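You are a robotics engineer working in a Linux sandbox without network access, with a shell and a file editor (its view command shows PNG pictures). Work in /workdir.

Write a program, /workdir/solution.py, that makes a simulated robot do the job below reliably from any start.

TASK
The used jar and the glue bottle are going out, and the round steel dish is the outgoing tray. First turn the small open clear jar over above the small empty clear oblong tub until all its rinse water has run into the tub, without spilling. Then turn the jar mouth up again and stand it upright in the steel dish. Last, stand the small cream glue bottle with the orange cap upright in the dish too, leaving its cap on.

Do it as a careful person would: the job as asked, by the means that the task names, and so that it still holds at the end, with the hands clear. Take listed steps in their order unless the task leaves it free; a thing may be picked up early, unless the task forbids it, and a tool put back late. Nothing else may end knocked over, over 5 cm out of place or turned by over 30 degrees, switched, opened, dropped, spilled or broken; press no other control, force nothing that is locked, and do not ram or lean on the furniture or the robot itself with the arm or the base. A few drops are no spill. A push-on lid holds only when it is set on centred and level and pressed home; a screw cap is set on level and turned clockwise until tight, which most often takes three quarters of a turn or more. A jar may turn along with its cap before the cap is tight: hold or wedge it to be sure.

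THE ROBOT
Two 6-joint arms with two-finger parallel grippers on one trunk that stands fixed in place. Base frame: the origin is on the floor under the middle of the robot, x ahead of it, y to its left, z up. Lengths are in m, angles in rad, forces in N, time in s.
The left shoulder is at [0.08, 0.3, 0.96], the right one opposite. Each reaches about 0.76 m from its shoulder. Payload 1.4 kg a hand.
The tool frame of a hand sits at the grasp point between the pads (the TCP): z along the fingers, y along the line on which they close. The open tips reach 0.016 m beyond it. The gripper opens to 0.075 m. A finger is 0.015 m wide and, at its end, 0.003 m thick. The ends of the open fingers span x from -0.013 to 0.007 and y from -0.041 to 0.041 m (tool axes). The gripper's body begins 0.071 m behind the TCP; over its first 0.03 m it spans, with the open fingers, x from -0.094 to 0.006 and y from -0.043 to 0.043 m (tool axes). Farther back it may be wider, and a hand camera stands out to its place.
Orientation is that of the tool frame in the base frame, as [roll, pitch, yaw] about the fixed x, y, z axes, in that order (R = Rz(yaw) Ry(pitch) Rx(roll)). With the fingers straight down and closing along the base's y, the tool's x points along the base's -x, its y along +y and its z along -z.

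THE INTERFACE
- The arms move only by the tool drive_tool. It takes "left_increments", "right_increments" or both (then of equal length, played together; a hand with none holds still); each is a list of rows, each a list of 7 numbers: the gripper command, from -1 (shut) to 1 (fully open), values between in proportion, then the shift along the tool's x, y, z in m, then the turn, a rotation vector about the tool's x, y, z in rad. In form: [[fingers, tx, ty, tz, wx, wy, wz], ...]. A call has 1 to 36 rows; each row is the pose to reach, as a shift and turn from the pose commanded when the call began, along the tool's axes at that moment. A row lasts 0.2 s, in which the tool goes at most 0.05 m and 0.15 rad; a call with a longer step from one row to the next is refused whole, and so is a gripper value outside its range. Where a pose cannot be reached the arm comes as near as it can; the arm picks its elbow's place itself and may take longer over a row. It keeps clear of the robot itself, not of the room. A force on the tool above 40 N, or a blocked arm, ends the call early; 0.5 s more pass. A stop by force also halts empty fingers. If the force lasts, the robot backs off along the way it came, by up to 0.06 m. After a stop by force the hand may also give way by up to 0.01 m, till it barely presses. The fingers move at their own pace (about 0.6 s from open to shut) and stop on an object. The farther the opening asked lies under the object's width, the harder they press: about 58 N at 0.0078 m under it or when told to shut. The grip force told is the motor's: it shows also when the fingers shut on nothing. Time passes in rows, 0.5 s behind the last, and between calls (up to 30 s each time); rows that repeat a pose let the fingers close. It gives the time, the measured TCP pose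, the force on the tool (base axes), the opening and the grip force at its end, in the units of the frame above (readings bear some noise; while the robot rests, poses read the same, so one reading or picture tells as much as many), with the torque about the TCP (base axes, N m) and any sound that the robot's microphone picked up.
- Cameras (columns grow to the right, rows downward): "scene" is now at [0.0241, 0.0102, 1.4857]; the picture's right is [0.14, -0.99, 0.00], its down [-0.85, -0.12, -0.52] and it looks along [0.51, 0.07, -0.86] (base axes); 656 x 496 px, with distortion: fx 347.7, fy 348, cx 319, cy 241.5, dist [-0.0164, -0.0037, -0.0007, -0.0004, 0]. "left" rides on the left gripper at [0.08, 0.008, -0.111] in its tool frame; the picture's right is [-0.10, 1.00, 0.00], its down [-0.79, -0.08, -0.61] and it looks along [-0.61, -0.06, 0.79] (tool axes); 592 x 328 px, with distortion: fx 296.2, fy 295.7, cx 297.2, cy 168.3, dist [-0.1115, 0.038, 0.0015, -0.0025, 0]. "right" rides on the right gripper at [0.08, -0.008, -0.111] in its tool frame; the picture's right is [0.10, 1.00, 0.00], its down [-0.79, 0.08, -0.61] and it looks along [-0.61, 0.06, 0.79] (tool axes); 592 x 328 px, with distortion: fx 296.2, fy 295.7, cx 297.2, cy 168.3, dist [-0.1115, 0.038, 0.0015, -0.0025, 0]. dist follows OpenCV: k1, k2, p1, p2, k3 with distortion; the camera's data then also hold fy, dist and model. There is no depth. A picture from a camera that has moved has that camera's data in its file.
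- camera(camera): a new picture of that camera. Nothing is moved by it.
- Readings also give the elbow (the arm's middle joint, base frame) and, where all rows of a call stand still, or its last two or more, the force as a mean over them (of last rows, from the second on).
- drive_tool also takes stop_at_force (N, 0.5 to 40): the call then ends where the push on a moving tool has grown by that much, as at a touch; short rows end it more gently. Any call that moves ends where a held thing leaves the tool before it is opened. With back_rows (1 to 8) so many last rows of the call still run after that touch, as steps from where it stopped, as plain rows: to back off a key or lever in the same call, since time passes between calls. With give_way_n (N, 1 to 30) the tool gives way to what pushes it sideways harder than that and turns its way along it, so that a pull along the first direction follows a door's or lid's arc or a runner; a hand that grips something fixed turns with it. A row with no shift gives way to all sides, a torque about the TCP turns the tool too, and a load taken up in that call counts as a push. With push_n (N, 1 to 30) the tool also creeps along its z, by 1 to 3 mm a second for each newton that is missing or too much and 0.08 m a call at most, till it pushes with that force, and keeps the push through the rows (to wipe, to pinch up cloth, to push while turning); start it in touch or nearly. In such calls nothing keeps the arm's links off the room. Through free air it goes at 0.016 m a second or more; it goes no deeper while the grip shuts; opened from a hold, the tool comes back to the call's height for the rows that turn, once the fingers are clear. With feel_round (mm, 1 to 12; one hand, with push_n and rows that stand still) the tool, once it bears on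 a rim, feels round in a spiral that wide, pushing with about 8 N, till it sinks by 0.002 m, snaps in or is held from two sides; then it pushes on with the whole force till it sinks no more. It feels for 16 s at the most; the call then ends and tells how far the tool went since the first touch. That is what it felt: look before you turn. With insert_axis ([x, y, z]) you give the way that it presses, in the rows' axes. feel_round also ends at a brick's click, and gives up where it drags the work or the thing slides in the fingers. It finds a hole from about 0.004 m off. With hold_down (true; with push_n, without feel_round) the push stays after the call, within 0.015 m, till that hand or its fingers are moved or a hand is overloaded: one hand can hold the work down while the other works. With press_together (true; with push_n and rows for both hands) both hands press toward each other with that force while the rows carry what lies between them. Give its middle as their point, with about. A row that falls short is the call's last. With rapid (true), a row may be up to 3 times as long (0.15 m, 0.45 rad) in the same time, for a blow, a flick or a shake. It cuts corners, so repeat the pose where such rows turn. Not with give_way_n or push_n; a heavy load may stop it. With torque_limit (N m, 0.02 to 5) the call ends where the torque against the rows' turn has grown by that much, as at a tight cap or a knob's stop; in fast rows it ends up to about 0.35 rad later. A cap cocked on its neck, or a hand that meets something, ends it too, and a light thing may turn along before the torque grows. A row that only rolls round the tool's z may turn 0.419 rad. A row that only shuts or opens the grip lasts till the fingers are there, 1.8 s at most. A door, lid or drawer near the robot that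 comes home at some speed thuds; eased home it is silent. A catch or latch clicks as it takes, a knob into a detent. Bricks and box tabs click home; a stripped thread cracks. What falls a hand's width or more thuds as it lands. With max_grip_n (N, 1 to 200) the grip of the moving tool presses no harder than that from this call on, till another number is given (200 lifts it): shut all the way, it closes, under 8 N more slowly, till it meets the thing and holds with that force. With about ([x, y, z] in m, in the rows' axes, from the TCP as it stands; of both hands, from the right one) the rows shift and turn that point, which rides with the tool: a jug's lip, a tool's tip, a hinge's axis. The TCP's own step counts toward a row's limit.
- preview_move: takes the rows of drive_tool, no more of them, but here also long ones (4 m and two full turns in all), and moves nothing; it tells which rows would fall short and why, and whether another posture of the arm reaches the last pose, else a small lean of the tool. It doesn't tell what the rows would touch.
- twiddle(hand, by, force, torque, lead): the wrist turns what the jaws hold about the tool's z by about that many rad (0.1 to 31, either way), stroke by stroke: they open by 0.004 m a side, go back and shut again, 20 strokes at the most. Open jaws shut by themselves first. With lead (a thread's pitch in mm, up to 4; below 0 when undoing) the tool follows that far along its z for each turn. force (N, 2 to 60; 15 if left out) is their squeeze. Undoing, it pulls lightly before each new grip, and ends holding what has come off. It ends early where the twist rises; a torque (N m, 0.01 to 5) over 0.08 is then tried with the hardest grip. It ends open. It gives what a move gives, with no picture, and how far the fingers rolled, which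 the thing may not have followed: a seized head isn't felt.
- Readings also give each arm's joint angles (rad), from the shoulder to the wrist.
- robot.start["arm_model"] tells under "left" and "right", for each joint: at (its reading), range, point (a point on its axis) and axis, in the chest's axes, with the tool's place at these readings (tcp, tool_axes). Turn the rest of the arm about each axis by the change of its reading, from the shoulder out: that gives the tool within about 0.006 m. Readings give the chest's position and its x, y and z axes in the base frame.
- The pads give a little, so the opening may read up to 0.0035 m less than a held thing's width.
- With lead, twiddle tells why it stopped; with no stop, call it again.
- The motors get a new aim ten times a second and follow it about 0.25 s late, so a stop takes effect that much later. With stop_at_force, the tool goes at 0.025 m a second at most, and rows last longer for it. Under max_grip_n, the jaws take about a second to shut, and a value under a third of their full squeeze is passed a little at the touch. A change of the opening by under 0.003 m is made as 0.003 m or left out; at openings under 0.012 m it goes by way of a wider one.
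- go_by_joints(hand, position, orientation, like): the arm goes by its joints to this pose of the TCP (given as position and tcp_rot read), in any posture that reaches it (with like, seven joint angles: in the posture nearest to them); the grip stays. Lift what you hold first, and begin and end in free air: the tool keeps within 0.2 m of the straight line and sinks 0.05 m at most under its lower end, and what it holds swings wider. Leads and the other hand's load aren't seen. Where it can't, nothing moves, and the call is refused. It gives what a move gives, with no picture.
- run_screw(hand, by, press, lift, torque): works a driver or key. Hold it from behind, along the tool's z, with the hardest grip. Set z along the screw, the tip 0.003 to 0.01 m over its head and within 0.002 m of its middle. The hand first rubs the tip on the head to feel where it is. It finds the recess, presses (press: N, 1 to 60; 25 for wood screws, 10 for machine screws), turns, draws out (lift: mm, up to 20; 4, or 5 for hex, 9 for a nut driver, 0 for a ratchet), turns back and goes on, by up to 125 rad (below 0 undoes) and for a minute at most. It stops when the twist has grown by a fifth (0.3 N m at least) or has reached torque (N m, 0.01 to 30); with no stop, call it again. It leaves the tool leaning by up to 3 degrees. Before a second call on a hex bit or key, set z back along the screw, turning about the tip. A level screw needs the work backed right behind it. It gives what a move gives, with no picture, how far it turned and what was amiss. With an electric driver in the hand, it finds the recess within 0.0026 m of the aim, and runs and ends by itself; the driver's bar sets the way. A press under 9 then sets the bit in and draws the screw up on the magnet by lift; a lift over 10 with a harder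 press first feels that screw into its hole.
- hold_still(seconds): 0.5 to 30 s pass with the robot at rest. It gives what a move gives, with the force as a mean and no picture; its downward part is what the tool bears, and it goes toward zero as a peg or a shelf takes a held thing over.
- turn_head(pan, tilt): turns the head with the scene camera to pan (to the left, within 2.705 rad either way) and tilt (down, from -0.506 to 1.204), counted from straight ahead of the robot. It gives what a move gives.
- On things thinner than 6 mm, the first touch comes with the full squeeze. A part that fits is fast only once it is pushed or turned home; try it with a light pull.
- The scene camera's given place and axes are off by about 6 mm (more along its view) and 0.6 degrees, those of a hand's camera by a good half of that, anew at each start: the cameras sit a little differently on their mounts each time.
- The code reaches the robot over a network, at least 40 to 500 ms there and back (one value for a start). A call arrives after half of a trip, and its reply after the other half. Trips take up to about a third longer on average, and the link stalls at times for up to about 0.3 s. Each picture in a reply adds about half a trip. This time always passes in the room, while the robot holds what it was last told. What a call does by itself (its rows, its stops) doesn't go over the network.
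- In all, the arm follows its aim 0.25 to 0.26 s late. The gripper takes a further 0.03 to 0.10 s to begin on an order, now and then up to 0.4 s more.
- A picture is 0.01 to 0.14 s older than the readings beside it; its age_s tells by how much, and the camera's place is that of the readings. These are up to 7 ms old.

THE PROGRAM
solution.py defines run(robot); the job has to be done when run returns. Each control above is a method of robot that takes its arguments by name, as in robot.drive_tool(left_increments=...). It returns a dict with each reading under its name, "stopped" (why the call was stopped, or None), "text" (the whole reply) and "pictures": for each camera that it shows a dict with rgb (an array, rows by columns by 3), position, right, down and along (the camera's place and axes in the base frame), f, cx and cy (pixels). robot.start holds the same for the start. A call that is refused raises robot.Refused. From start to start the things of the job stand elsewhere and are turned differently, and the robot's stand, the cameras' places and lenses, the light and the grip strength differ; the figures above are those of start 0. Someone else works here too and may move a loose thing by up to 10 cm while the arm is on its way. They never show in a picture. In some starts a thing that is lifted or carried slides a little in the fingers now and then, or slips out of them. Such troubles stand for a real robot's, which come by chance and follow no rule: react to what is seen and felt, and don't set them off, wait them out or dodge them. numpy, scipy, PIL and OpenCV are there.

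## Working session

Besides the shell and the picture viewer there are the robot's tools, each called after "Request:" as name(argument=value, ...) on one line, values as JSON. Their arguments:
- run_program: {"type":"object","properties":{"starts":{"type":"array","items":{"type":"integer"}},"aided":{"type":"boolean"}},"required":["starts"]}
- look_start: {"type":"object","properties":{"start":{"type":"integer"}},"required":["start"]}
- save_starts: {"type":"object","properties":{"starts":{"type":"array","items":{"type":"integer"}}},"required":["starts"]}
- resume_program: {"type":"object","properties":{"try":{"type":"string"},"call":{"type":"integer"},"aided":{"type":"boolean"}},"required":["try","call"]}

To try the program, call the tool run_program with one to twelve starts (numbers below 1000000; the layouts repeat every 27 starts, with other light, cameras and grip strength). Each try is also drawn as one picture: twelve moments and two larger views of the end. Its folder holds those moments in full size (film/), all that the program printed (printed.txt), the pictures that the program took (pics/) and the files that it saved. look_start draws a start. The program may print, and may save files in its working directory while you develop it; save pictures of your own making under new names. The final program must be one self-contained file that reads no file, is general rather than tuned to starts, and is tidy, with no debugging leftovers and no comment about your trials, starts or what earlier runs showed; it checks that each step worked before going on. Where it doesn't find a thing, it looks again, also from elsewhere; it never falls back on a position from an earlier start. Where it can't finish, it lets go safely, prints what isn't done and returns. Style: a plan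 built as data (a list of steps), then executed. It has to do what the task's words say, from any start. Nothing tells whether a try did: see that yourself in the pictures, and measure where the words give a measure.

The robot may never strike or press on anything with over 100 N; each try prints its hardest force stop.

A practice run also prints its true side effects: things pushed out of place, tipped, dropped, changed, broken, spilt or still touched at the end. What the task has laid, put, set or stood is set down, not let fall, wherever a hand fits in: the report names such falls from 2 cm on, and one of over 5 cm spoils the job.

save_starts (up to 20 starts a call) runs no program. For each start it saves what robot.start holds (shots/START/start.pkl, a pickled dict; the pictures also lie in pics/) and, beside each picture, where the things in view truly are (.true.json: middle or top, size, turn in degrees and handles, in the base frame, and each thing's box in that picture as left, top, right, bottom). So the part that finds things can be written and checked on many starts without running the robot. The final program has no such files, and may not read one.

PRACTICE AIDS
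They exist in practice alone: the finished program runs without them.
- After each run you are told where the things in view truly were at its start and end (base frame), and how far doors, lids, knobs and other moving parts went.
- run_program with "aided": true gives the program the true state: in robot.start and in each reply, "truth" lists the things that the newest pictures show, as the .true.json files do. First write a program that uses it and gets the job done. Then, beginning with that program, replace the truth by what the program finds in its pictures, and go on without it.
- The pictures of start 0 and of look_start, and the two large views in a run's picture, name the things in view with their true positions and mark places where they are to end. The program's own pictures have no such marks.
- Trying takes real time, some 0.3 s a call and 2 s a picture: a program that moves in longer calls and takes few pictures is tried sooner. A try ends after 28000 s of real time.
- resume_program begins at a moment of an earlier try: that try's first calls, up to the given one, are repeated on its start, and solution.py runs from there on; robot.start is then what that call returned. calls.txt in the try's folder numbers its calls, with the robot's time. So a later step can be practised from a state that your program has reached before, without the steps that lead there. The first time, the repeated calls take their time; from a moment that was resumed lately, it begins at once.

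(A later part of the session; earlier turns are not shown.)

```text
truly, parts that move: near blue lid flap turns from 0 (shut) to 222 (open) degrees: 222 at the start, 222 to 222 on the way, 222 at the end; rear blue lid flap turns from 0 (shut) to 258 (open) degrees: 258 at the start, 258 to 258 on the way, 258 at the end; big laptop s key slides from 0 (shut) to 2 (open) mm: -0 at the start, -0 to -0 on the way, -0 at the end; small printer start button slides from 0 (shut) to 2 (open) mm: -0 at the start, -0 to -0 on the way, -0 at the end; small printer arm slides from 6 (shut) to -130 (open) mm: -0 at the start, -0 to -0 on the way, -0 at the end; small printer head slides from -90 (shut) to 20 (open) mm: 0 at the start, 0 to 0 on the way, 0 at the end

start 15: the program ran to its end; ended at 139 s after 88 calls; force stops 0; side effects: none; picture: runs/017_start15/film.png
truly, at the start (base frame, m): silica gel jar middle [0.536, 0.174, 0.784], turned 164.0 degrees; dry box middle [0.597, -0.01, 0.77], turned -86.0 degrees; nut dish top [0.442, 0.008, 0.754], turned 9.0 degrees; small glue bottle middle [0.326, 0.248, 0.795], turned 105.0 degrees; glue bottle cap middle [0.326, 0.248, 0.842], turned 105.0 degrees; grey note card middle [0.434, -0.234, 0.84], its own corners [[0.368, -0.209, 0.746], [0.492, -0.197, 0.745], [0.499, -0.253, 0.936], [0.375, -0.265, 0.937]], 32% lying open; duct tape roll middle [0.45, -0.278, 0.824], turned 0.0 degrees; parts leaflet middle [0.493, -0.203, 0.849], its own corners [[0.361, -0.185, 0.744], [0.561, -0.293, 0.744], [0.564, -0.294, 0.954], [0.361, -0.175, 0.954]], 5% lying open; bubble mailer middle [0.493, -0.158, 0.894], its own corners [[0.394, -0.165, 0.744], [0.592, -0.165, 0.744], [0.592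, -0.165, 1.044], [0.394, -0.165, 1.044]], 3% lying open; clear tool box middle [0.498, -0.232, 0.805], turned -90.0 degrees; rear blue lid flap middle [0.494, -0.125, 0.83], turned to 258.0 degrees (shut 0.0, open 258.0); near blue lid flap middle [0.502, -0.363, 0.841], turned to 222.0 degrees (shut 0.0, open 222.0); white gauge strip middle [0.468, -0.397, 0.741], its own corners [[0.432, -0.425, 0.74], [0.513, -0.389, 0.74], [0.504, -0.369, 0.74], [0.423, -0.405, 0.74]], 100% lying open; steel parts dish middle [0.442, 0.008, 0.761], turned 9.0 degrees; fuse case middle [0.605, -0.244, 0.774], turned -90.0 degrees; nozzle pack middle [0.678, 0.178, 0.749], turned -8.0 degrees
truly, at the end (base frame, m): silica gel jar middle [0.437, -0.015, 0.798], turned 150.0 degrees; dry box middle [0.597, -0.01, 0.77], turned -86.0 degrees; nut dish top [0.442, 0.008, 0.754], turned 9.0 degrees; small glue bottle middle [0.45, 0.038, 0.809], turned -64.0 degrees; grey note card middle [0.434, -0.234, 0.84], its own corners [[0.368, -0.209, 0.746], [0.492, -0.197, 0.745], [0.499, -0.253, 0.936], [0.375, -0.265, 0.937]], 32% lying open; duct tape roll middle [0.45, -0.278, 0.824], turned 0.0 degrees; parts leaflet middle [0.493, -0.203, 0.849], its own corners [[0.361, -0.185, 0.744], [0.561, -0.293, 0.744], [0.564, -0.294, 0.954], [0.361, -0.175, 0.954]], 5% lying open; bubble mailer middle [0.493, -0.158, 0.894], its own corners [[0.394, -0.165, 0.744], [0.592, -0.165, 0.744], [0.592, -0.165, 1.044], [0.394, -0.165, 1.044]], 3% lying open; clear tool box middle [0.498, -0.232, 0.805], turned -90.0 degrees; rear blue lid flap middle [0.494, -0.125, 0.83], turned to 258.0 degrees (shut 0.0, open 258.0); near blue lid flap middle [0.502, -0.363, 0.841], turned to 222.0 degrees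 (shut 0.0, open 222.0); white gauge strip middle [0.468, -0.397, 0.741], its own corners [[0.432, -0.425, 0.74], [0.513, -0.389, 0.74], [0.504, -0.369, 0.74], [0.423, -0.405, 0.74]], 100% lying open; glue bottle cap middle [0.45, 0.038, 0.856], turned -64.0 degrees; steel parts dish middle [0.442, 0.008, 0.761], turned 9.0 degrees; nozzle pack middle [0.678, 0.178, 0.749], turned -8.0 degrees; big laptop escape key middle [0.554, -0.499, 0.76], slid to -0.0 (shut 0.0, open 0.002)
truly, parts that move: rear blue lid flap turns from 0 (shut) to 258 (open) degrees: 258 at the start, 258 to 258 on the way, 258 at the end; near blue lid flap turns from 0 (shut) to 222 (open) degrees: 222 at the start, 222 to 222 on the way, 222 at the end; small printer start button slides from 0 (shut) to 2 (open) mm: -0 at the start, -0 to -0 on the way, -0 at the end; small printer arm slides from 6 (shut) to -130 (open) mm: -0 at the start, -0 to -0 on the way, -0 at the end; small printer head slides from -90 (shut) to 20 (open) mm: 0 at the start, 0 to 0 on the way, 0 at the end; big laptop escape key slides from 0 (shut) to 2 (open) mm: -0 at the start, -0 to -0 on the way, -0 at the end; big laptop s key slides from 0 (shut) to 2 (open) mm: -0 at the start, -0 to -0 on the way, -0 at the end

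start 18: the program ran to its end; ended at 165 s after 110 calls; force stops 0; side effects: none; picture: runs/017_start18/film.png
truly, at the start (base frame, m): silica gel jar middle [0.576, 0.152, 0.784], turned -125.0 degrees; dry box middle [0.606, -0.023, 0.77], turned -79.0 degrees; nut dish top [0.389, -0.051, 0.754], turned 20.0 degrees; small glue bottle middle [0.379, 0.091, 0.795], turned 96.0 degrees; grey note card middle [0.434, -0.285, 0.841], its own corners [[0.368, -0.261, 0.746], [0.492, -0.25, 0.745], [0.499, -0.303, 0.937], [0.375, -0.315, 0.938]], 30% lying open; duct tape roll middle [0.45, -0.328, 0.824], turned 0.0 degrees; parts leaflet middle [0.493, -0.253, 0.849], its own corners [[0.361, -0.235, 0.744], [0.561, -0.343, 0.744], [0.565, -0.344, 0.954], [0.361, -0.225, 0.954]], 6% lying open; bubble mailer middle [0.493, -0.208, 0.894], its own corners [[0.394, -0.215, 0.744], [0.592, -0.215, 0.744], [0.592, -0.215, 1.044], [0.394, -0.215, 1.044]], 3% lying open; glue bottle cap middle [0.379, 0.091, 0.842], turned 96.0 degrees; clear tool box middle [0.498, -0.282, 0.805], turned -90.0 degrees; near blue lid flap middle [0.502, -0.413, 0.841], turned to 222.0 degrees (shut 0.0, open 222.0); rear blue lid flap middle [0.494, -0.175, 0.83], turned to 258.0 degrees (shut 0.0, open 258.0); white gauge strip middle [0.468, -0.447, 0.741], its own corners [[0.432, -0.475, 0.74], [0.513, -0.439, 0.74], [0.504, -0.419, 0.74], [0.423, -0.455, 0.74]], 100% lying open; steel parts dish middle [0.389, -0.051, 0.761], turned 20.0 degrees; nozzle pack middle [0.678, 0.128, 0.749], turned -8.0 degrees; big laptop escape key middle [0.554, -0.549, 0.76], slid to -0.0 (shut 0.0, open 0.002)
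truly, at the end (base frame, m): silica gel jar middle [0.379, -0.069, 0.798], turned -170.0 degrees; dry box middle [0.606, -0.023, 0.77], turned -79.0 degrees; nut dish top [0.389, -0.051, 0.754], turned 20.0 degrees; small glue bottle middle [0.412, -0.021, 0.809], turned 78.0 degrees; grey note card middle [0.434, -0.285, 0.841], its own corners [[0.368, -0.261, 0.746], [0.492, -0.25, 0.745], [0.499, -0.303, 0.937], [0.375, -0.315, 0.938]], 30% lying open; duct tape roll middle [0.45, -0.328, 0.824], turned 0.0 degrees; parts leaflet middle [0.493, -0.253, 0.849], its own corners [[0.361, -0.235, 0.744], [0.561, -0.343, 0.744], [0.565, -0.344, 0.954], [0.361, -0.225, 0.954]], 6% lying open; bubble mailer middle [0.493, -0.208, 0.894], its own corners [[0.394, -0.215, 0.744], [0.592, -0.215, 0.744], [0.592, -0.215, 1.044], [0.394, -0.215, 1.044]], 3% lying open; clear tool box middle [0.498, -0.282, 0.805], turned -90.0 degrees; near blue lid flap middle [0.502, -0.413, 0.841], turned to 222.0 degrees (shut 0.0, open 222.0); rear blue lid flap middle [0.494, -0.175, 0.83], turned to 258.0 degrees (shut 0.0, open 258.0); white gauge strip middle [0.468, -0.447, 0.741], its own corners [[0.432, -0.475, 0.74], [0.513, -0.439, 0.74], [0.504, -0.419, 0.74], [0.423, -0.455, 0.74]], 100% lying open; steel parts dish middle [0.389, -0.051, 0.761], turned 20.0 degrees; glue bottle cap middle [0.412, -0.021, 0.856], turned 78.0 degrees; big laptop escape key middle [0.554, -0.549, 0.76], slid to -0.0 (shut 0.0, open 0.002); big laptop s key middle [0.504, -0.6, 0.76], slid to -0.0 (shut 0.0, open 0.002)
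truly, parts that move: near blue lid flap turns from 0 (shut) to 222 (open) degrees: 222 at the start, 222 to 222 on the way, 222 at the end; rear blue lid flap turns from 0 (shut) to 258 (open) degrees: 258 at the start, 258 to 258 on the way, 258 at the end; big laptop escape key slides from 0 (shut) to 2 (open) mm: -0 at the start, -0 to -0 on the way, -0 at the end; big laptop s key slides from 0 (shut) to 2 (open) mm: -0 at the start, -0 to -0 on the way, -0 at the end; small printer start button slides from 0 (shut) to 2 (open) mm: -0 at the start, -0 to -0 on the way, -0 at the end; small printer arm slides from 6 (shut) to -130 (open) mm: -0 at the start, -0 to -0 on the way, -0 at the end; small printer head slides from -90 (shut) to 20 (open) mm: 0 at the start, 0 to 0 on the way, 0 at the end

start 19: the program ran to its end; ended at 147 s after 104 calls; force stops 0; side effects: none; picture: runs/017_start19/film.png
truly, at the start (base frame, m): silica gel jar middle [0.405, 0.213, 0.784], turned 173.0 degrees; dry box middle [0.567, -0.011, 0.77], turned -168.0 degrees; nut dish top [0.335, 0.011, 0.754], turned -71.0 degrees; small glue bottle middle [0.323, 0.178, 0.795], turned -124.0 degrees; near blue lid flap middle [0.452, -0.363, 0.841], turned to 222.0 degrees (shut 0.0, open 222.0); duct tape roll middle [0.4, -0.278, 0.824], turned 0.0 degrees; glue bottle cap middle [0.323, 0.178, 0.842], turned -124.0 degrees; white gauge strip middle [0.418, -0.397, 0.741], its own corners [[0.382, -0.425, 0.74], [0.463, -0.389, 0.74], [0.454, -0.369, 0.74], [0.373, -0.405, 0.74]], 100% lying open; grey note card middle [0.383, -0.238, 0.842], its own corners [[0.318, -0.217, 0.745], [0.442, -0.207, 0.744], [0.447, -0.253, 0.939], [0.323,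 -0.263, 0.94]], 27% lying open; big laptop s key middle [0.454, -0.55, 0.76], slid to -0.0 (shut 0.0, open 0.002); clear tool box middle [0.448, -0.232, 0.805], turned -90.0 degrees; parts leaflet middle [0.443, -0.203, 0.849], its own corners [[0.311, -0.185, 0.744], [0.511, -0.293, 0.744], [0.514, -0.294, 0.954], [0.311, -0.175, 0.954]], 5% lying open; big laptop space key middle [0.419, -0.618, 0.76], slid to -0.0 (shut 0.0, open 0.002); bubble mailer middle [0.443, -0.158, 0.894], its own corners [[0.344, -0.165, 0.744], [0.542, -0.165, 0.744], [0.542, -0.165, 1.044], [0.344, -0.165, 1.044]], 3% lying open; big laptop middle [0.43, -0.663, 0.751], turned -89.0 degrees; nozzle pack middle [0.628, 0.178, 0.749], turned -8.0 degrees
truly, at the end (base frame, m): silica gel jar middle [0.316, -0.004, 0.798], turned 130.0 degrees; dry box middle [0.567, -0.011, 0.77], turned -168.0 degrees; nut dish top [0.335, 0.011, 0.754], turned -71.0 degrees; small glue bottle middle [0.361, 0.029, 0.809], turned -153.0 degrees; near blue lid flap middle [0.452, -0.363, 0.841], turned to 222.0 degrees (shut 0.0, open 222.0); duct tape roll middle [0.4, -0.278, 0.824], turned 0.0 degrees; white gauge strip middle [0.418, -0.397, 0.741], its own corners [[0.382, -0.425, 0.74], [0.463, -0.389, 0.74], [0.454, -0.369, 0.74], [0.373, -0.405, 0.74]], 100% lying open; grey note card middle [0.383, -0.238, 0.842], its own corners [[0.318, -0.217, 0.745], [0.442, -0.207, 0.744], [0.447, -0.253, 0.939], [0.323, -0.263, 0.94]], 27% lying open; big laptop s key middle [0.454, -0.55, 0.76], slid to -0.0 (shut 0.0, open 0.002); clear tool box middle [0.448, -0.232, 0.805], turned -90.0 degrees; parts leaflet middle [0.443, -0.203, 0.849], its own corners [[0.311, -0.185, 0.744], [0.511, -0.293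, 0.744], [0.514, -0.294, 0.954], [0.311, -0.175, 0.954]], 5% lying open; big laptop space key middle [0.419, -0.618, 0.76], slid to -0.0 (shut 0.0, open 0.002); bubble mailer middle [0.443, -0.158, 0.894], its own corners [[0.344, -0.165, 0.744], [0.542, -0.165, 0.744], [0.542, -0.165, 1.044], [0.344, -0.165, 1.044]], 3% lying open; glue bottle cap middle [0.361, 0.029, 0.856], turned -153.0 degrees; big laptop middle [0.43, -0.663, 0.751], turned -89.0 degrees; rear blue lid flap middle [0.444, -0.125, 0.83], turned to 258.0 degrees (shut 0.0, open 258.0)
truly, parts that move: near blue lid flap turns from 0 (shut) to 222 (open) degrees: 222 at the start, 222 to 222 on the way, 222 at the end; big laptop s key slides from 0 (shut) to 2 (open) mm: -0 at the start, -0 to -0 on the way, -0 at the end; big laptop space key slides from 0 (shut) to 2 (open) mm: -0 at the start, -0 to -0 on the way, -0 at the end; rear blue lid flap turns from 0 (shut) to 258 (open) degrees: 258 at the start, 258 to 258 on the way, 258 at the end; small printer start button slides from 0 (shut) to 2 (open) mm: -0 at the start, -0 to -0 on the way, -0 at the end; small printer head slides from -90 (shut) to 20 (open) mm: 0 at the start, 0 to 0 on the way, 0 at the end

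start 20: the program ran to its end; ended at 175 s after 95 calls; force stops 0; side effects: none; picture: runs/017_start20/film.png
truly, at the start (base frame, m): silica gel jar middle [0.5, 0.2, 0.784], turned 95.0 degrees; dry box middle [0.596, -0.025, 0.77], turned -118.0 degrees; nut dish top [0.383, -0.066, 0.754], turned -64.0 degrees; small glue bottle middle [0.432, 0.097, 0.795], turned 60.0 degrees; grey note card middle [0.435, -0.285, 0.841], its own corners [[0.369, -0.263, 0.746], [0.493, -0.25, 0.744], [0.5, -0.303, 0.937], [0.376, -0.314, 0.939]], 30% lying open; duct tape roll middle [0.45, -0.328, 0.824], turned 0.0 degrees; parts leaflet middle [0.493, -0.253, 0.849], its own corners [[0.361, -0.235, 0.744], [0.561, -0.343, 0.744], [0.564, -0.344, 0.954], [0.361, -0.225, 0.954]], 5% lying open; glue bottle cap middle [0.432, 0.097, 0.842], turned 60.0 degrees; bubble mailer middle [0.493, -0.208, 0.894], its own corners [[0.394, -0.215, 0.744], [0.592, -0.215, 0.744], [0.592, -0.215, 1.044], [0.394, -0.215, 1.044]], 3% lying open; clear tool box middle [0.498, -0.282, 0.805], turned -90.0 degrees; near blue lid flap middle [0.502, -0.413, 0.841], turned to 222.0 degrees (shut 0.0, open 222.0); rear blue lid flap middle [0.494, -0.175, 0.83], turned to 258.0 degrees (shut 0.0, open 258.0); white gauge strip middle [0.468, -0.447, 0.741], its own corners [[0.432, -0.475, 0.74], [0.513, -0.439, 0.74], [0.504, -0.419, 0.74], [0.423, -0.455, 0.74]], 100% lying open; steel parts dish middle [0.383, -0.066, 0.761], turned -64.0 degrees; fuse case middle [0.605, -0.294, 0.774], turned -90.0 degrees; nozzle pack middle [0.678, 0.128, 0.749], turned -8.0 degrees
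truly, at the end (base frame, m): silica gel jar middle [0.375, -0.086, 0.798], turned 75.0 degrees; dry box middle [0.596, -0.025, 0.77], turned -118.0 degrees; nut dish top [0.383, -0.066, 0.754], turned -64.0 degrees; small glue bottle middle [0.402, -0.033, 0.809], turned -110.0 degrees; grey note card middle [0.435, -0.285, 0.841], its own corners [[0.369, -0.263, 0.746], [0.493, -0.25, 0.744], [0.5, -0.303, 0.937], [0.376, -0.314, 0.939]], 30% lying open; duct tape roll middle [0.45, -0.328, 0.824], turned 0.0 degrees; parts leaflet middle [0.493, -0.253, 0.849], its own corners [[0.361, -0.235, 0.744], [0.561, -0.343, 0.744], [0.564, -0.344, 0.954], [0.361, -0.225, 0.954]], 5% lying open; bubble mailer middle [0.493, -0.208, 0.894], its own corners [[0.394, -0.215, 0.744], [0.592, -0.215, 0.744], [0.592, -0.215, 1.044], [0.394, -0.215, 1.044]], 3% lying open; clear tool box middle [0.498, -0.282, 0.805], turned -90.0 degrees; near blue lid flap middle [0.502, -0.413, 0.841], turned to 222.0 degrees (shut 0.0, open 222.0); rear blue lid flap middle [0.494, -0.175, 0.83], turned to 258.0 degrees (shut 0.0, open 258.0); white gauge strip middle [0.468, -0.447, 0.741], its own corners [[0.432, -0.475, 0.74], [0.513, -0.439, 0.74], [0.504, -0.419, 0.74], [0.423, -0.455, 0.74]], 100% lying open; steel parts dish middle [0.383, -0.066, 0.761], turned -64.0 degrees; glue bottle cap middle [0.402, -0.033, 0.856], turned -110.0 degrees; big laptop escape key middle [0.554, -0.549, 0.76], slid to -0.0 (shut 0.0, open 0.002); big laptop s key middle [0.504, -0.6, 0.76], slid to -0.0 (shut 0.0, open 0.002)
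truly, parts that move: near blue lid flap turns from 0 (shut) to 222 (open) degrees: 222 at the start, 222 to 222 on the way, 222 at the end; rear blue lid flap turns from 0 (shut) to 258 (open) degrees: 258 at the start, 258 to 258 on the way, 258 at the end; small printer start button slides from 0 (shut) to 2 (open) mm: -0 at the start, -0 to -0 on the way, -0 at the end; big laptop s key slides from 0 (shut) to 2 (open) mm: -0 at the start, -0 to -0 on the way, -0 at the end; big laptop escape key slides from 0 (shut) to 2 (open) mm: -0 at the start, -0 to -0 on the way, -0 at the end

start 22: the program ran to its end; ended at 173 s after 103 calls; force stops 0; side effects: none; picture: runs/017_start22/film.png
truly, at the start (base frame, m): silica gel jar middle [0.563, 0.12, 0.784], turned -15.0 degrees; dry box middle [0.646, -0.053, 0.77], turned -92.0 degrees; nut dish top [0.465, -0.063, 0.754], turned 40.0 degrees; small glue bottle middle [0.449, 0.187, 0.795], turned 21.0 degrees; glue bottle cap middle [0.449, 0.187, 0.842], turned 21.0 degrees; grey note card middle [0.483, -0.288, 0.842], its own corners [[0.418, -0.267, 0.745], [0.542, -0.257, 0.744], [0.547, -0.303, 0.939], [0.423, -0.313, 0.94]], 27% lying open; duct tape roll middle [0.5, -0.328, 0.824], turned 0.0 degrees; parts leaflet middle [0.543, -0.253, 0.849], its own corners [[0.411, -0.235, 0.744], [0.611, -0.343, 0.744], [0.614, -0.344, 0.954], [0.411, -0.225, 0.954]], 5% lying open; bubble mailer middle [0.543, -0.208, 0.894], its own corners [[0.444, -0.215, 0.744], [0.642, -0.215, 0.744], [0.642, -0.215, 1.044], [0.444, -0.215, 1.044]], 3% lying open; clear tool box middle [0.548, -0.282, 0.805], turned -90.0 degrees; near blue lid flap middle [0.552, -0.413, 0.841], turned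 to 222.0 degrees (shut 0.0, open 222.0); rear blue lid flap middle [0.544, -0.175, 0.83], turned to 258.0 degrees (shut 0.0, open 258.0); steel parts dish middle [0.465, -0.063, 0.761], turned 40.0 degrees; fuse case middle [0.655, -0.294, 0.774], turned -90.0 degrees; nozzle pack middle [0.728, 0.128, 0.749], turned -8.0 degrees; big laptop s key middle [0.554, -0.6, 0.76], slid to -0.0 (shut 0.0, open 0.002)
truly, at the end (base frame, m): silica gel jar middle [0.456, -0.091, 0.798], turned -31.0 degrees; dry box middle [0.646, -0.053, 0.77], turned -92.0 degrees; nut dish top [0.465, -0.063, 0.754], turned 40.0 degrees; small glue bottle middle [0.474, -0.033, 0.809], turned 5.0 degrees; grey note card middle [0.483, -0.288, 0.842], its own corners [[0.418, -0.267, 0.745], [0.542, -0.257, 0.744], [0.547, -0.303, 0.939], [0.423, -0.313, 0.94]], 27% lying open; duct tape roll middle [0.5, -0.328, 0.824], turned 0.0 degrees; parts leaflet middle [0.543, -0.253, 0.849], its own corners [[0.411, -0.235, 0.744], [0.611, -0.343, 0.744], [0.614, -0.344, 0.954], [0.411, -0.225, 0.954]], 5% lying open; bubble mailer middle [0.543, -0.208, 0.894], its own corners [[0.444, -0.215, 0.744], [0.642, -0.215, 0.744], [0.642, -0.215, 1.044], [0.444, -0.215, 1.044]], 3% lying open; clear tool box middle [0.548, -0.282, 0.805], turned -90.0 degrees; near blue lid flap middle [0.552, -0.413, 0.841], turned to 222.0 degrees (shut 0.0, open 222.0); rear blue lid flap middle [0.544, -0.175, 0.83], turned to 258.0 degrees (shut 0.0, open 258.0); steel parts dish middle [0.465, -0.063, 0.761], turned 40.0 degrees; glue bottle cap middle [0.474, -0.033, 0.856], turned 5.0 degrees; big laptop s key middle [0.554, -0.6, 0.76], slid to -0.0 (shut 0.0, open 0.002); nozzle pack middle [0.728, 0.128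, 0.749], turned -8.0 degrees; big laptop space key middle [0.519, -0.668, 0.76], slid to -0.0 (shut 0.0, open 0.002)
truly, parts that move: near blue lid flap turns from 0 (shut) to 222 (open) degrees: 222 at the start, 222 to 222 on the way, 222 at the end; rear blue lid flap turns from 0 (shut) to 258 (open) degrees: 258 at the start, 258 to 258 on the way, 258 at the end; big laptop s key slides from 0 (shut) to 2 (open) mm: -0 at the start, -0 to -0 on the way, -0 at the end; small printer start button slides from 0 (shut) to 2 (open) mm: -0 at the start, -0 to -0 on the way, -0 at the end; small printer arm slides from 6 (shut) to -130 (open) mm: -0 at the start, -0 to -0 on the way, -0 at the end; small printer head slides from -90 (shut) to 20 (open) mm: 0 at the start, 0 to 0 on the way, 0 at the end; big laptop space key slides from 0 (shut) to 2 (open) mm: -0 at the start, -0 to -0 on the way, -0 at the end

start 23: the program ran to its end; ended at 152 s after 95 calls; force stops 0; side effects: none; picture: runs/017_start23/film.png
truly, at the start (base frame, m): silica gel jar middle [0.468, 0.177, 0.784], turned -151.0 degrees; dry box middle [0.565, -0.055, 0.77], turned 92.0 degrees; nut dish top [0.367, -0.037, 0.754], turned 112.0 degrees; small glue bottle middle [0.348, 0.098, 0.795], turned 122.0 degrees; grey note card middle [0.382, -0.286, 0.841], its own corners [[0.317, -0.263, 0.746], [0.441, -0.252, 0.744], [0.447, -0.303, 0.937], [0.323, -0.314, 0.939]], 30% lying open; duct tape roll middle [0.4, -0.328, 0.824], turned 0.0 degrees; parts leaflet middle [0.443, -0.253, 0.849], its own corners [[0.311, -0.235, 0.744], [0.511, -0.343, 0.744], [0.515, -0.344, 0.954], [0.311, -0.225, 0.954]], 5% lying open; bubble mailer middle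 [0.443, -0.208, 0.894], its own corners [[0.344, -0.215, 0.744], [0.542, -0.215, 0.744], [0.542, -0.215, 1.044], [0.344, -0.215, 1.044]], 3% lying open; clear tool box middle [0.448, -0.282, 0.805], turned -90.0 degrees; near blue lid flap middle [0.452, -0.413, 0.841], turned to 222.0 degrees (shut 0.0, open 222.0); rear blue lid flap middle [0.444, -0.175, 0.83], turned to 258.0 degrees (shut 0.0, open 258.0); glue bottle cap middle [0.348, 0.098, 0.842], turned 122.0 degrees; white gauge strip middle [0.418, -0.447, 0.741], its own corners [[0.382, -0.475, 0.74], [0.463, -0.439, 0.74], [0.454, -0.419, 0.74], [0.373, -0.455, 0.74]], 100% lying open; steel parts dish middle [0.367, -0.037, 0.761], turned 112.0 degrees; nozzle pack middle [0.628, 0.128, 0.749], turned -8.0 degrees; big laptop escape key middle [0.504, -0.549, 0.76], slid to -0.0 (shut 0.0, open 0.002)
truly, at the end (base frame, m): silica gel jar middle [0.354, -0.055, 0.798], turned 175.0 degrees; dry box middle [0.565, -0.055, 0.77], turned 92.0 degrees; nut dish top [0.367, -0.037, 0.754], turned 112.0 degrees; small glue bottle middle [0.388, -0.011, 0.809], turned -93.0 degrees; grey note card middle [0.382, -0.286, 0.841], its own corners [[0.317, -0.263, 0.746], [0.441, -0.252, 0.744], [0.447, -0.303, 0.937], [0.323, -0.314, 0.939]], 30% lying open; duct tape roll middle [0.4, -0.328, 0.824], turned 0.0 degrees; parts leaflet middle [0.443, -0.253, 0.849], its own corners [[0.311, -0.235, 0.744], [0.511, -0.343, 0.744], [0.515, -0.344, 0.954], [0.311, -0.225, 0.954]], 5% lying open; bubble mailer middle [0.443, -0.208, 0.894], its own corners [[0.344, -0.215, 0.744], [0.542, -0.215, 0.744], [0.542, -0.215, 1.044], [0.344, -0.215, 1.044]], 3% lying open; clear tool box middle [0.448, -0.282, 0.805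], turned -90.0 degrees; near blue lid flap middle [0.452, -0.413, 0.841], turned to 222.0 degrees (shut 0.0, open 222.0); rear blue lid flap middle [0.444, -0.175, 0.83], turned to 258.0 degrees (shut 0.0, open 258.0); white gauge strip middle [0.418, -0.447, 0.741], its own corners [[0.382, -0.475, 0.74], [0.463, -0.439, 0.74], [0.454, -0.419, 0.74], [0.373, -0.455, 0.74]], 100% lying open; steel parts dish middle [0.367, -0.037, 0.761], turned 112.0 degrees; glue bottle cap middle [0.388, -0.011, 0.856], turned -93.0 degrees; big laptop escape key middle [0.504, -0.549, 0.76], slid to -0.0 (shut 0.0, open 0.002); big laptop s key middle [0.454, -0.6, 0.76], slid to -0.0 (shut 0.0, open 0.002)
truly, parts that move: near blue lid flap turns from 0 (shut) to 222 (open) degrees: 222 at the start, 222 to 222 on the way, 222 at the end; rear blue lid flap turns from 0 (shut) to 258 (open) degrees: 258 at the start, 258 to 258 on the way, 258 at the end; big laptop escape key slides from 0 (shut) to 2 (open) mm: -0 at the start, -0 to -0 on the way, -0 at the end; small printer start button slides from 0 (shut) to 2 (open) mm: -0 at the start, -0 to -0 on the way, -0 at the end; small printer arm slides from 6 (shut) to -130 (open) mm: -0 at the start, -0 to -0 on the way, -0 at the end; small printer head slides from -90 (shut) to 20 (open) mm: 0 at the start, 0 to 0 on the way, 0 at the end; big laptop s key slides from 0 (shut) to 2 (open) mm: -0 at the start, -0 to -0 on the way, -0 at the end

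start 24: the program ran to its end; ended at 189 s after 100 calls; force stops 0; side effects: none; picture: runs/017_start24/film.png
truly, at the start (base frame, m): silica gel jar middle [0.551, 0.171, 0.784], turned -105.0 degrees; dry box middle [0.564, -0.043, 0.77], turned -104.0 degrees; nut dish top [0.384, 0.002, 0.754], turned 69.0 degrees; small glue bottle middle [0.445, 0.192, 0.795], turned -87.0 degrees; glue bottle cap middle [0.445, 0.192, 0.842], turned -87.0 degrees; grey note card middle [0.433, -0.287, 0.841], its own corners [[0.368, -0.265, 0.746], [0.492, -0.254, 0.744], [0.498, -0.303, 0.938], [0.374, -0.314, 0.939]], 28% lying open; duct tape roll middle [0.45, -0.328, 0.824], turned 0.0 degrees; parts leaflet middle [0.493, -0.253, 0.849], its own corners [[0.361, -0.235, 0.744], [0.561, -0.343, 0.744], [0.564, -0.344, 0.954], [0.361, -0.225, 0.954]], 5% lying open; bubble mailer middle [0.493, -0.208, 0.894], its own corners [[0.394, -0.215, 0.744], [0.592, -0.215, 0.744], [0.592, -0.215, 1.044], [0.394, -0.215, 1.044]], 3% lying open; clear tool box middle [0.498, -0.282, 0.805], turned -90.0 degrees; near blue lid flap middle [0.502, -0.413, 0.841], turned to 222.0 degrees (shut 0.0, open 222.0); rear blue lid flap middle [0.494, -0.175, 0.83], turned to 258.0 degrees (shut 0.0, open 258.0); white gauge strip middle [0.468, -0.447, 0.741], its own corners [[0.432, -0.475, 0.74], [0.513, -0.439, 0.74], [0.504, -0.419, 0.74], [0.423, -0.455, 0.74]], 100% lying open; steel parts dish middle [0.384, 0.002, 0.761], turned 69.0 degrees; nozzle pack middle [0.678, 0.128, 0.749], turned -8.0 degrees; big laptop s key middle [0.504, -0.6, 0.76], slid to -0.0 (shut 0.0, open 0.002)
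truly, at the end (base frame, m): silica gel jar middle [0.372, -0.019, 0.798], turned -136.0 degrees; dry box middle [0.564, -0.043, 0.77], turned -104.0 degrees; nut dish top [0.384, 0.002, 0.754], turned 69.0 degrees; small glue bottle middle [0.406, 0.028, 0.809], turned -111.0 degrees; grey note card middle [0.433, -0.287, 0.841], its own corners [[0.368, -0.265, 0.746], [0.492, -0.254, 0.744], [0.498, -0.303, 0.938], [0.374, -0.314, 0.939]], 28% lying open; duct tape roll middle [0.45, -0.328, 0.824], turned 0.0 degrees; parts leaflet middle [0.493, -0.253, 0.849], its own corners [[0.361, -0.235, 0.744], [0.561, -0.343, 0.744], [0.564, -0.344, 0.954], [0.361, -0.225, 0.954]], 5% lying open; bubble mailer middle [0.493, -0.208, 0.894], its own corners [[0.394, -0.215, 0.744], [0.592, -0.215, 0.744], [0.592, -0.215, 1.044], [0.394, -0.215, 1.044]], 3% lying open; clear tool box middle [0.498, -0.282, 0.805], turned -90.0 degrees; near blue lid flap middle [0.502, -0.413, 0.841], turned to 222.0 degrees (shut 0.0, open 222.0); rear blue lid flap middle [0.494, -0.175, 0.83], turned to 258.0 degrees (shut 0.0, open 258.0); white gauge strip middle [0.468, -0.447, 0.741], its own corners [[0.432, -0.475, 0.74], [0.513, -0.439, 0.74], [0.504, -0.419, 0.74], [0.423, -0.455, 0.74]], 100% lying open; glue bottle cap middle [0.406, 0.028, 0.856], turned -111.0 degrees; steel parts dish middle [0.384, 0.002, 0.761], turned 69.0 degrees; big laptop s key middle [0.504, -0.6, 0.76], slid to -0.0 (shut 0.0, open 0.002); nozzle pack middle [0.678, 0.128, 0.749], turned -8.0 degrees
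truly, parts that move: near blue lid flap turns from 0 (shut) to 222 (open) degrees: 222 at the start, 222 to 222 on the way, 222 at the end; rear blue lid flap turns from 0 (shut) to 258 (open) degrees: 258 at the start, 258 to 258 on the way, 258 at the end; big laptop s key slides from 0 (shut) to 2 (open) mm: -0 at the start, -0 to -0 on the way, -0 at the end; small printer start button slides from 0 (shut) to 2 (open) mm: -0 at the start, -0 to -0 on the way, -0 at the end; small printer arm slides from 6 (shut) to -130 (open) mm: -0 at the start, -0 to -0 on the way, -0 at the end; small printer head slides from -90 (shut) to 20 (open) mm: 0 at the start, 0 to 0 on the way, 0 at the end

start 25: the program ran to its end; ended at 196 s after 108 calls; force stops 0; side effects: bead jar tipped; bead jar was dropped, not set down; picture: runs/017_start25/film.png
truly, at the start (base frame, m): silica gel jar middle [0.437, 0.129, 0.784], turned 118.0 degrees; dry box middle [0.584, -0.05, 0.77], turned -99.0 degrees; nut dish top [0.408, -0.053, 0.754], turned 12.0 degrees; small glue bottle middle [0.294, 0.183, 0.795], turned 72.0 degrees; grey note card middle [0.382, -0.28, 0.838], its own corners [[0.315, -0.252, 0.746], [0.439, -0.237, 0.745], [0.448, -0.303, 0.933], [0.324, -0.317, 0.935]], 37% lying open; duct tape roll middle [0.4, -0.328, 0.824], turned 0.0 degrees; parts leaflet middle [0.443, -0.253, 0.849], its own corners [[0.311, -0.235, 0.744], [0.511, -0.343, 0.744], [0.515, -0.344, 0.954], [0.311, -0.225, 0.954]], 6% lying open; glue bottle cap middle [0.294, 0.183, 0.842], turned 72.0 degrees; bubble mailer middle [0.443, -0.208, 0.894], its own corners [[0.344, -0.215, 0.744], [0.542, -0.215, 0.744], [0.542, -0.215, 1.044], [0.344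, -0.215, 1.044]], 3% lying open; clear tool box middle [0.448, -0.282, 0.805], turned -90.0 degrees; near blue lid flap middle [0.452, -0.413, 0.841], turned to 222.0 degrees (shut 0.0, open 222.0); rear blue lid flap middle [0.444, -0.175, 0.83], turned to 258.0 degrees (shut 0.0, open 258.0); white gauge strip middle [0.418, -0.447, 0.741], its own corners [[0.382, -0.475, 0.74], [0.463, -0.439, 0.74], [0.454, -0.419, 0.74], [0.373, -0.455, 0.74]], 100% lying open; steel parts dish middle [0.408, -0.053, 0.761], turned 12.0 degrees; nozzle pack middle [0.628, 0.128, 0.749], turned -8.0 degrees; big laptop escape key middle [0.504, -0.549, 0.76], slid to -0.0 (shut 0.0, open 0.002)
truly, at the end (base frame, m): silica gel jar middle [0.625, -0.174, 0.771], turned -153.0 degrees; dry box middle [0.584, -0.05, 0.77], turned -99.0 degrees; nut dish top [0.408, -0.053, 0.754], turned 12.0 degrees; small glue bottle middle [0.294, 0.183, 0.795], turned 72.0 degrees; grey note card middle [0.381, -0.276, 0.837], its own corners [[0.314, -0.241, 0.746], [0.438, -0.229, 0.745], [0.448, -0.304, 0.929], [0.324, -0.317, 0.931]], 42% lying open; duct tape roll middle [0.4, -0.328, 0.824], turned 0.0 degrees; parts leaflet middle [0.443, -0.253, 0.849], its own corners [[0.311, -0.235, 0.744], [0.511, -0.343, 0.744], [0.513, -0.344, 0.954], [0.311, -0.224, 0.954]], 5% lying open; bubble mailer middle [0.443, -0.208, 0.894], its own corners [[0.344, -0.215, 0.744], [0.542, -0.215, 0.744], [0.542, -0.215, 1.044], [0.344, -0.215, 1.044]], 3% lying open; clear tool box middle [0.448, -0.282, 0.805], turned -90.0 degrees; near blue lid flap middle [0.452, -0.413, 0.841], turned to 222.0 degrees (shut 0.0, open 222.0); rear blue lid flap middle [0.444, -0.175, 0.83], turned to 258.0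 degrees (shut 0.0, open 258.0); glue bottle cap middle [0.294, 0.183, 0.842], turned 72.0 degrees; white gauge strip middle [0.418, -0.447, 0.741], its own corners [[0.382, -0.475, 0.74], [0.463, -0.439, 0.74], [0.454, -0.419, 0.74], [0.373, -0.455, 0.74]], 100% lying open; rail oil can middle [0.582, -0.292, 0.859], turned 0.0 degrees; steel parts dish middle [0.408, -0.053, 0.761], turned 12.0 degrees; big laptop escape key middle [0.504, -0.549, 0.76], slid to -0.0 (shut 0.0, open 0.002)
truly, parts that move: near blue lid flap turns from 0 (shut) to 222 (open) degrees: 222 at the start, 222 to 222 on the way, 222 at the end; rear blue lid flap turns from 0 (shut) to 258 (open) degrees: 258 at the start, 258 to 258 on the way, 258 at the end; big laptop escape key slides from 0 (shut) to 2 (open) mm: -0 at the start, -0 to -0 on the way, -0 at the end; small printer start button slides from 0 (shut) to 2 (open) mm: -0 at the start, -0 to -0 on the way, -0 at the end; small printer head slides from -90 (shut) to 20 (open) mm: 0 at the start, 0 to 0 on the way, 0 at the end; small printer arm slides from 6 (shut) to -130 (open) mm: -0 at the start, -0 to -0 on the way, -0 at the end; big laptop s key slides from 0 (shut) to 2 (open) mm: -0 at the start, -0 to -0 on the way, -0 at the end; big laptop power button slides from 0 (shut) to 1 (open) mm: -0 at the start, -0 to -0 on the way, -0 at the end

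start 26: the program ran to its end; ended at 149 s after 82 calls; force stops 0; side effects: none; picture: runs/017_start26/film.png
truly, at the start (base frame, m): silica gel jar middle [0.439, 0.216, 0.784], turned -97.0 degrees; dry box middle [0.582, 0.033, 0.77], turned -66.0 degrees; nut dish top [0.406, 0.004, 0.754], turned -1.0 degrees; small glue bottle middle [0.292, 0.151, 0.795], turned 7.0 degrees; near blue lid flap middle [0.452, -0.363, 0.841], turned to 222.0 degrees (shut 0.0, open 222.0); duct tape roll middle [0.4, -0.278, 0.824], turned 0.0 degrees; white gauge strip middle [0.418, -0.397, 0.741], its own corners [[0.382, -0.425, 0.74], [0.463, -0.389, 0.74], [0.454, -0.369, 0.74], [0.373, -0.405, 0.74]], 100% lying open; grey note card middle [0.383, -0.238, 0.842], its own corners [[0.318, -0.217, 0.745], [0.442, -0.207, 0.744], [0.447, -0.253, 0.939], [0.323, -0.263, 0.94]], 27% lying open; glue bottle cap middle [0.292, 0.151, 0.842], turned 7.0 degrees; big laptop s key middle [0.454, -0.55, 0.76], slid to -0.0 (shut 0.0, open 0.002); clear tool box middle [0.448, -0.232, 0.805], turned -90.0 degrees; parts leaflet middle [0.443, -0.203, 0.849], its own corners [[0.311, -0.185, 0.744], [0.511, -0.293, 0.744], [0.514, -0.294, 0.954], [0.311, -0.175, 0.954]], 5% lying open; big laptop power button middle [0.524, -0.513, 0.76], slid to -0.0 (shut 0.0, open 0.001); big laptop space key middle [0.419, -0.618, 0.76], slid to -0.0 (shut 0.0, open 0.002); bubble mailer middle [0.443, -0.158, 0.894], its own corners [[0.344, -0.165, 0.744], [0.542, -0.165, 0.744], [0.542, -0.165, 1.044], [0.344, -0.165, 1.044]], 3% lying open; fuse case middle [0.555, -0.244, 0.774], turned -90.0 degrees
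truly, at the end (base frame, m): silica gel jar middle [0.394, -0.016, 0.798], turned 77.0 degrees; dry box middle [0.582, 0.033, 0.77], turned -66.0 degrees; nut dish top [0.406, 0.004, 0.754], turned -1.0 degrees; small glue bottle middle [0.42, 0.028, 0.809], turned 7.0 degrees; near blue lid flap middle [0.452, -0.363, 0.841], turned to 222.0 degrees (shut 0.0, open 222.0); duct tape roll middle [0.4, -0.278, 0.824], turned 0.0 degrees; white gauge strip middle [0.418, -0.397, 0.741], its own corners [[0.382, -0.425, 0.74], [0.463, -0.389, 0.74], [0.454, -0.369, 0.74], [0.373, -0.405, 0.74]], 100% lying open; grey note card middle [0.383, -0.238, 0.842], its own corners [[0.318, -0.217, 0.745], [0.442, -0.207, 0.744], [0.447, -0.253, 0.939], [0.323, -0.263, 0.94]], 27% lying open; big laptop s key middle [0.454, -0.55, 0.76], slid to -0.0 (shut 0.0, open 0.002); clear tool box middle [0.448, -0.232, 0.805], turned -90.0 degrees; parts leaflet middle [0.443, -0.203, 0.849], its own corners [[0.311, -0.185, 0.744], [0.511, -0.293, 0.744], [0.514, -0.294, 0.954], [0.311, -0.175, 0.954]], 5% lying open; big laptop space key middle [0.419, -0.618, 0.76], slid to -0.0 (shut 0.0, open 0.002); bubble mailer middle [0.443, -0.158, 0.894], its own corners [[0.344, -0.165, 0.744], [0.542, -0.165, 0.744], [0.542, -0.165, 1.044], [0.344, -0.165, 1.044]], 3% lying open; glue bottle cap middle [0.42, 0.028, 0.856], turned 7.0 degrees; big laptop middle [0.43, -0.663, 0.751], turned -89.0 degrees; rear blue lid flap middle [0.444, -0.125, 0.83], turned to 258.0 degrees (shut 0.0, open 258.0)
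truly, parts that move: near blue lid flap turns from 0 (shut) to 222 (open) degrees: 222 at the start, 222 to 222 on the way, 222 at the end; big laptop s key slides from 0 (shut) to 2 (open) mm: -0 at the start, -0 to -0 on the way, -0 at the end; big laptop power button slides from 0 (shut) to 1 (open) mm: -0 at the start, -0 to -0 on the way, -0 at the end; big laptop space key slides from 0 (shut) to 2 (open) mm: -0 at the start, -0 to -0 on the way, -0 at the end; rear blue lid flap turns from 0 (shut) to 258 (open) degrees: 258 at the start, 258 to 258 on the way, 258 at the end; small printer arm slides from 6 (shut) to -130 (open) mm: -0 at the start, -0 to -0 on the way, -0 at the end; small printer head slides from -90 (shut) to 20 (open) mm: 0 at the start, 0 to 0 on the way, 0 at the end
```

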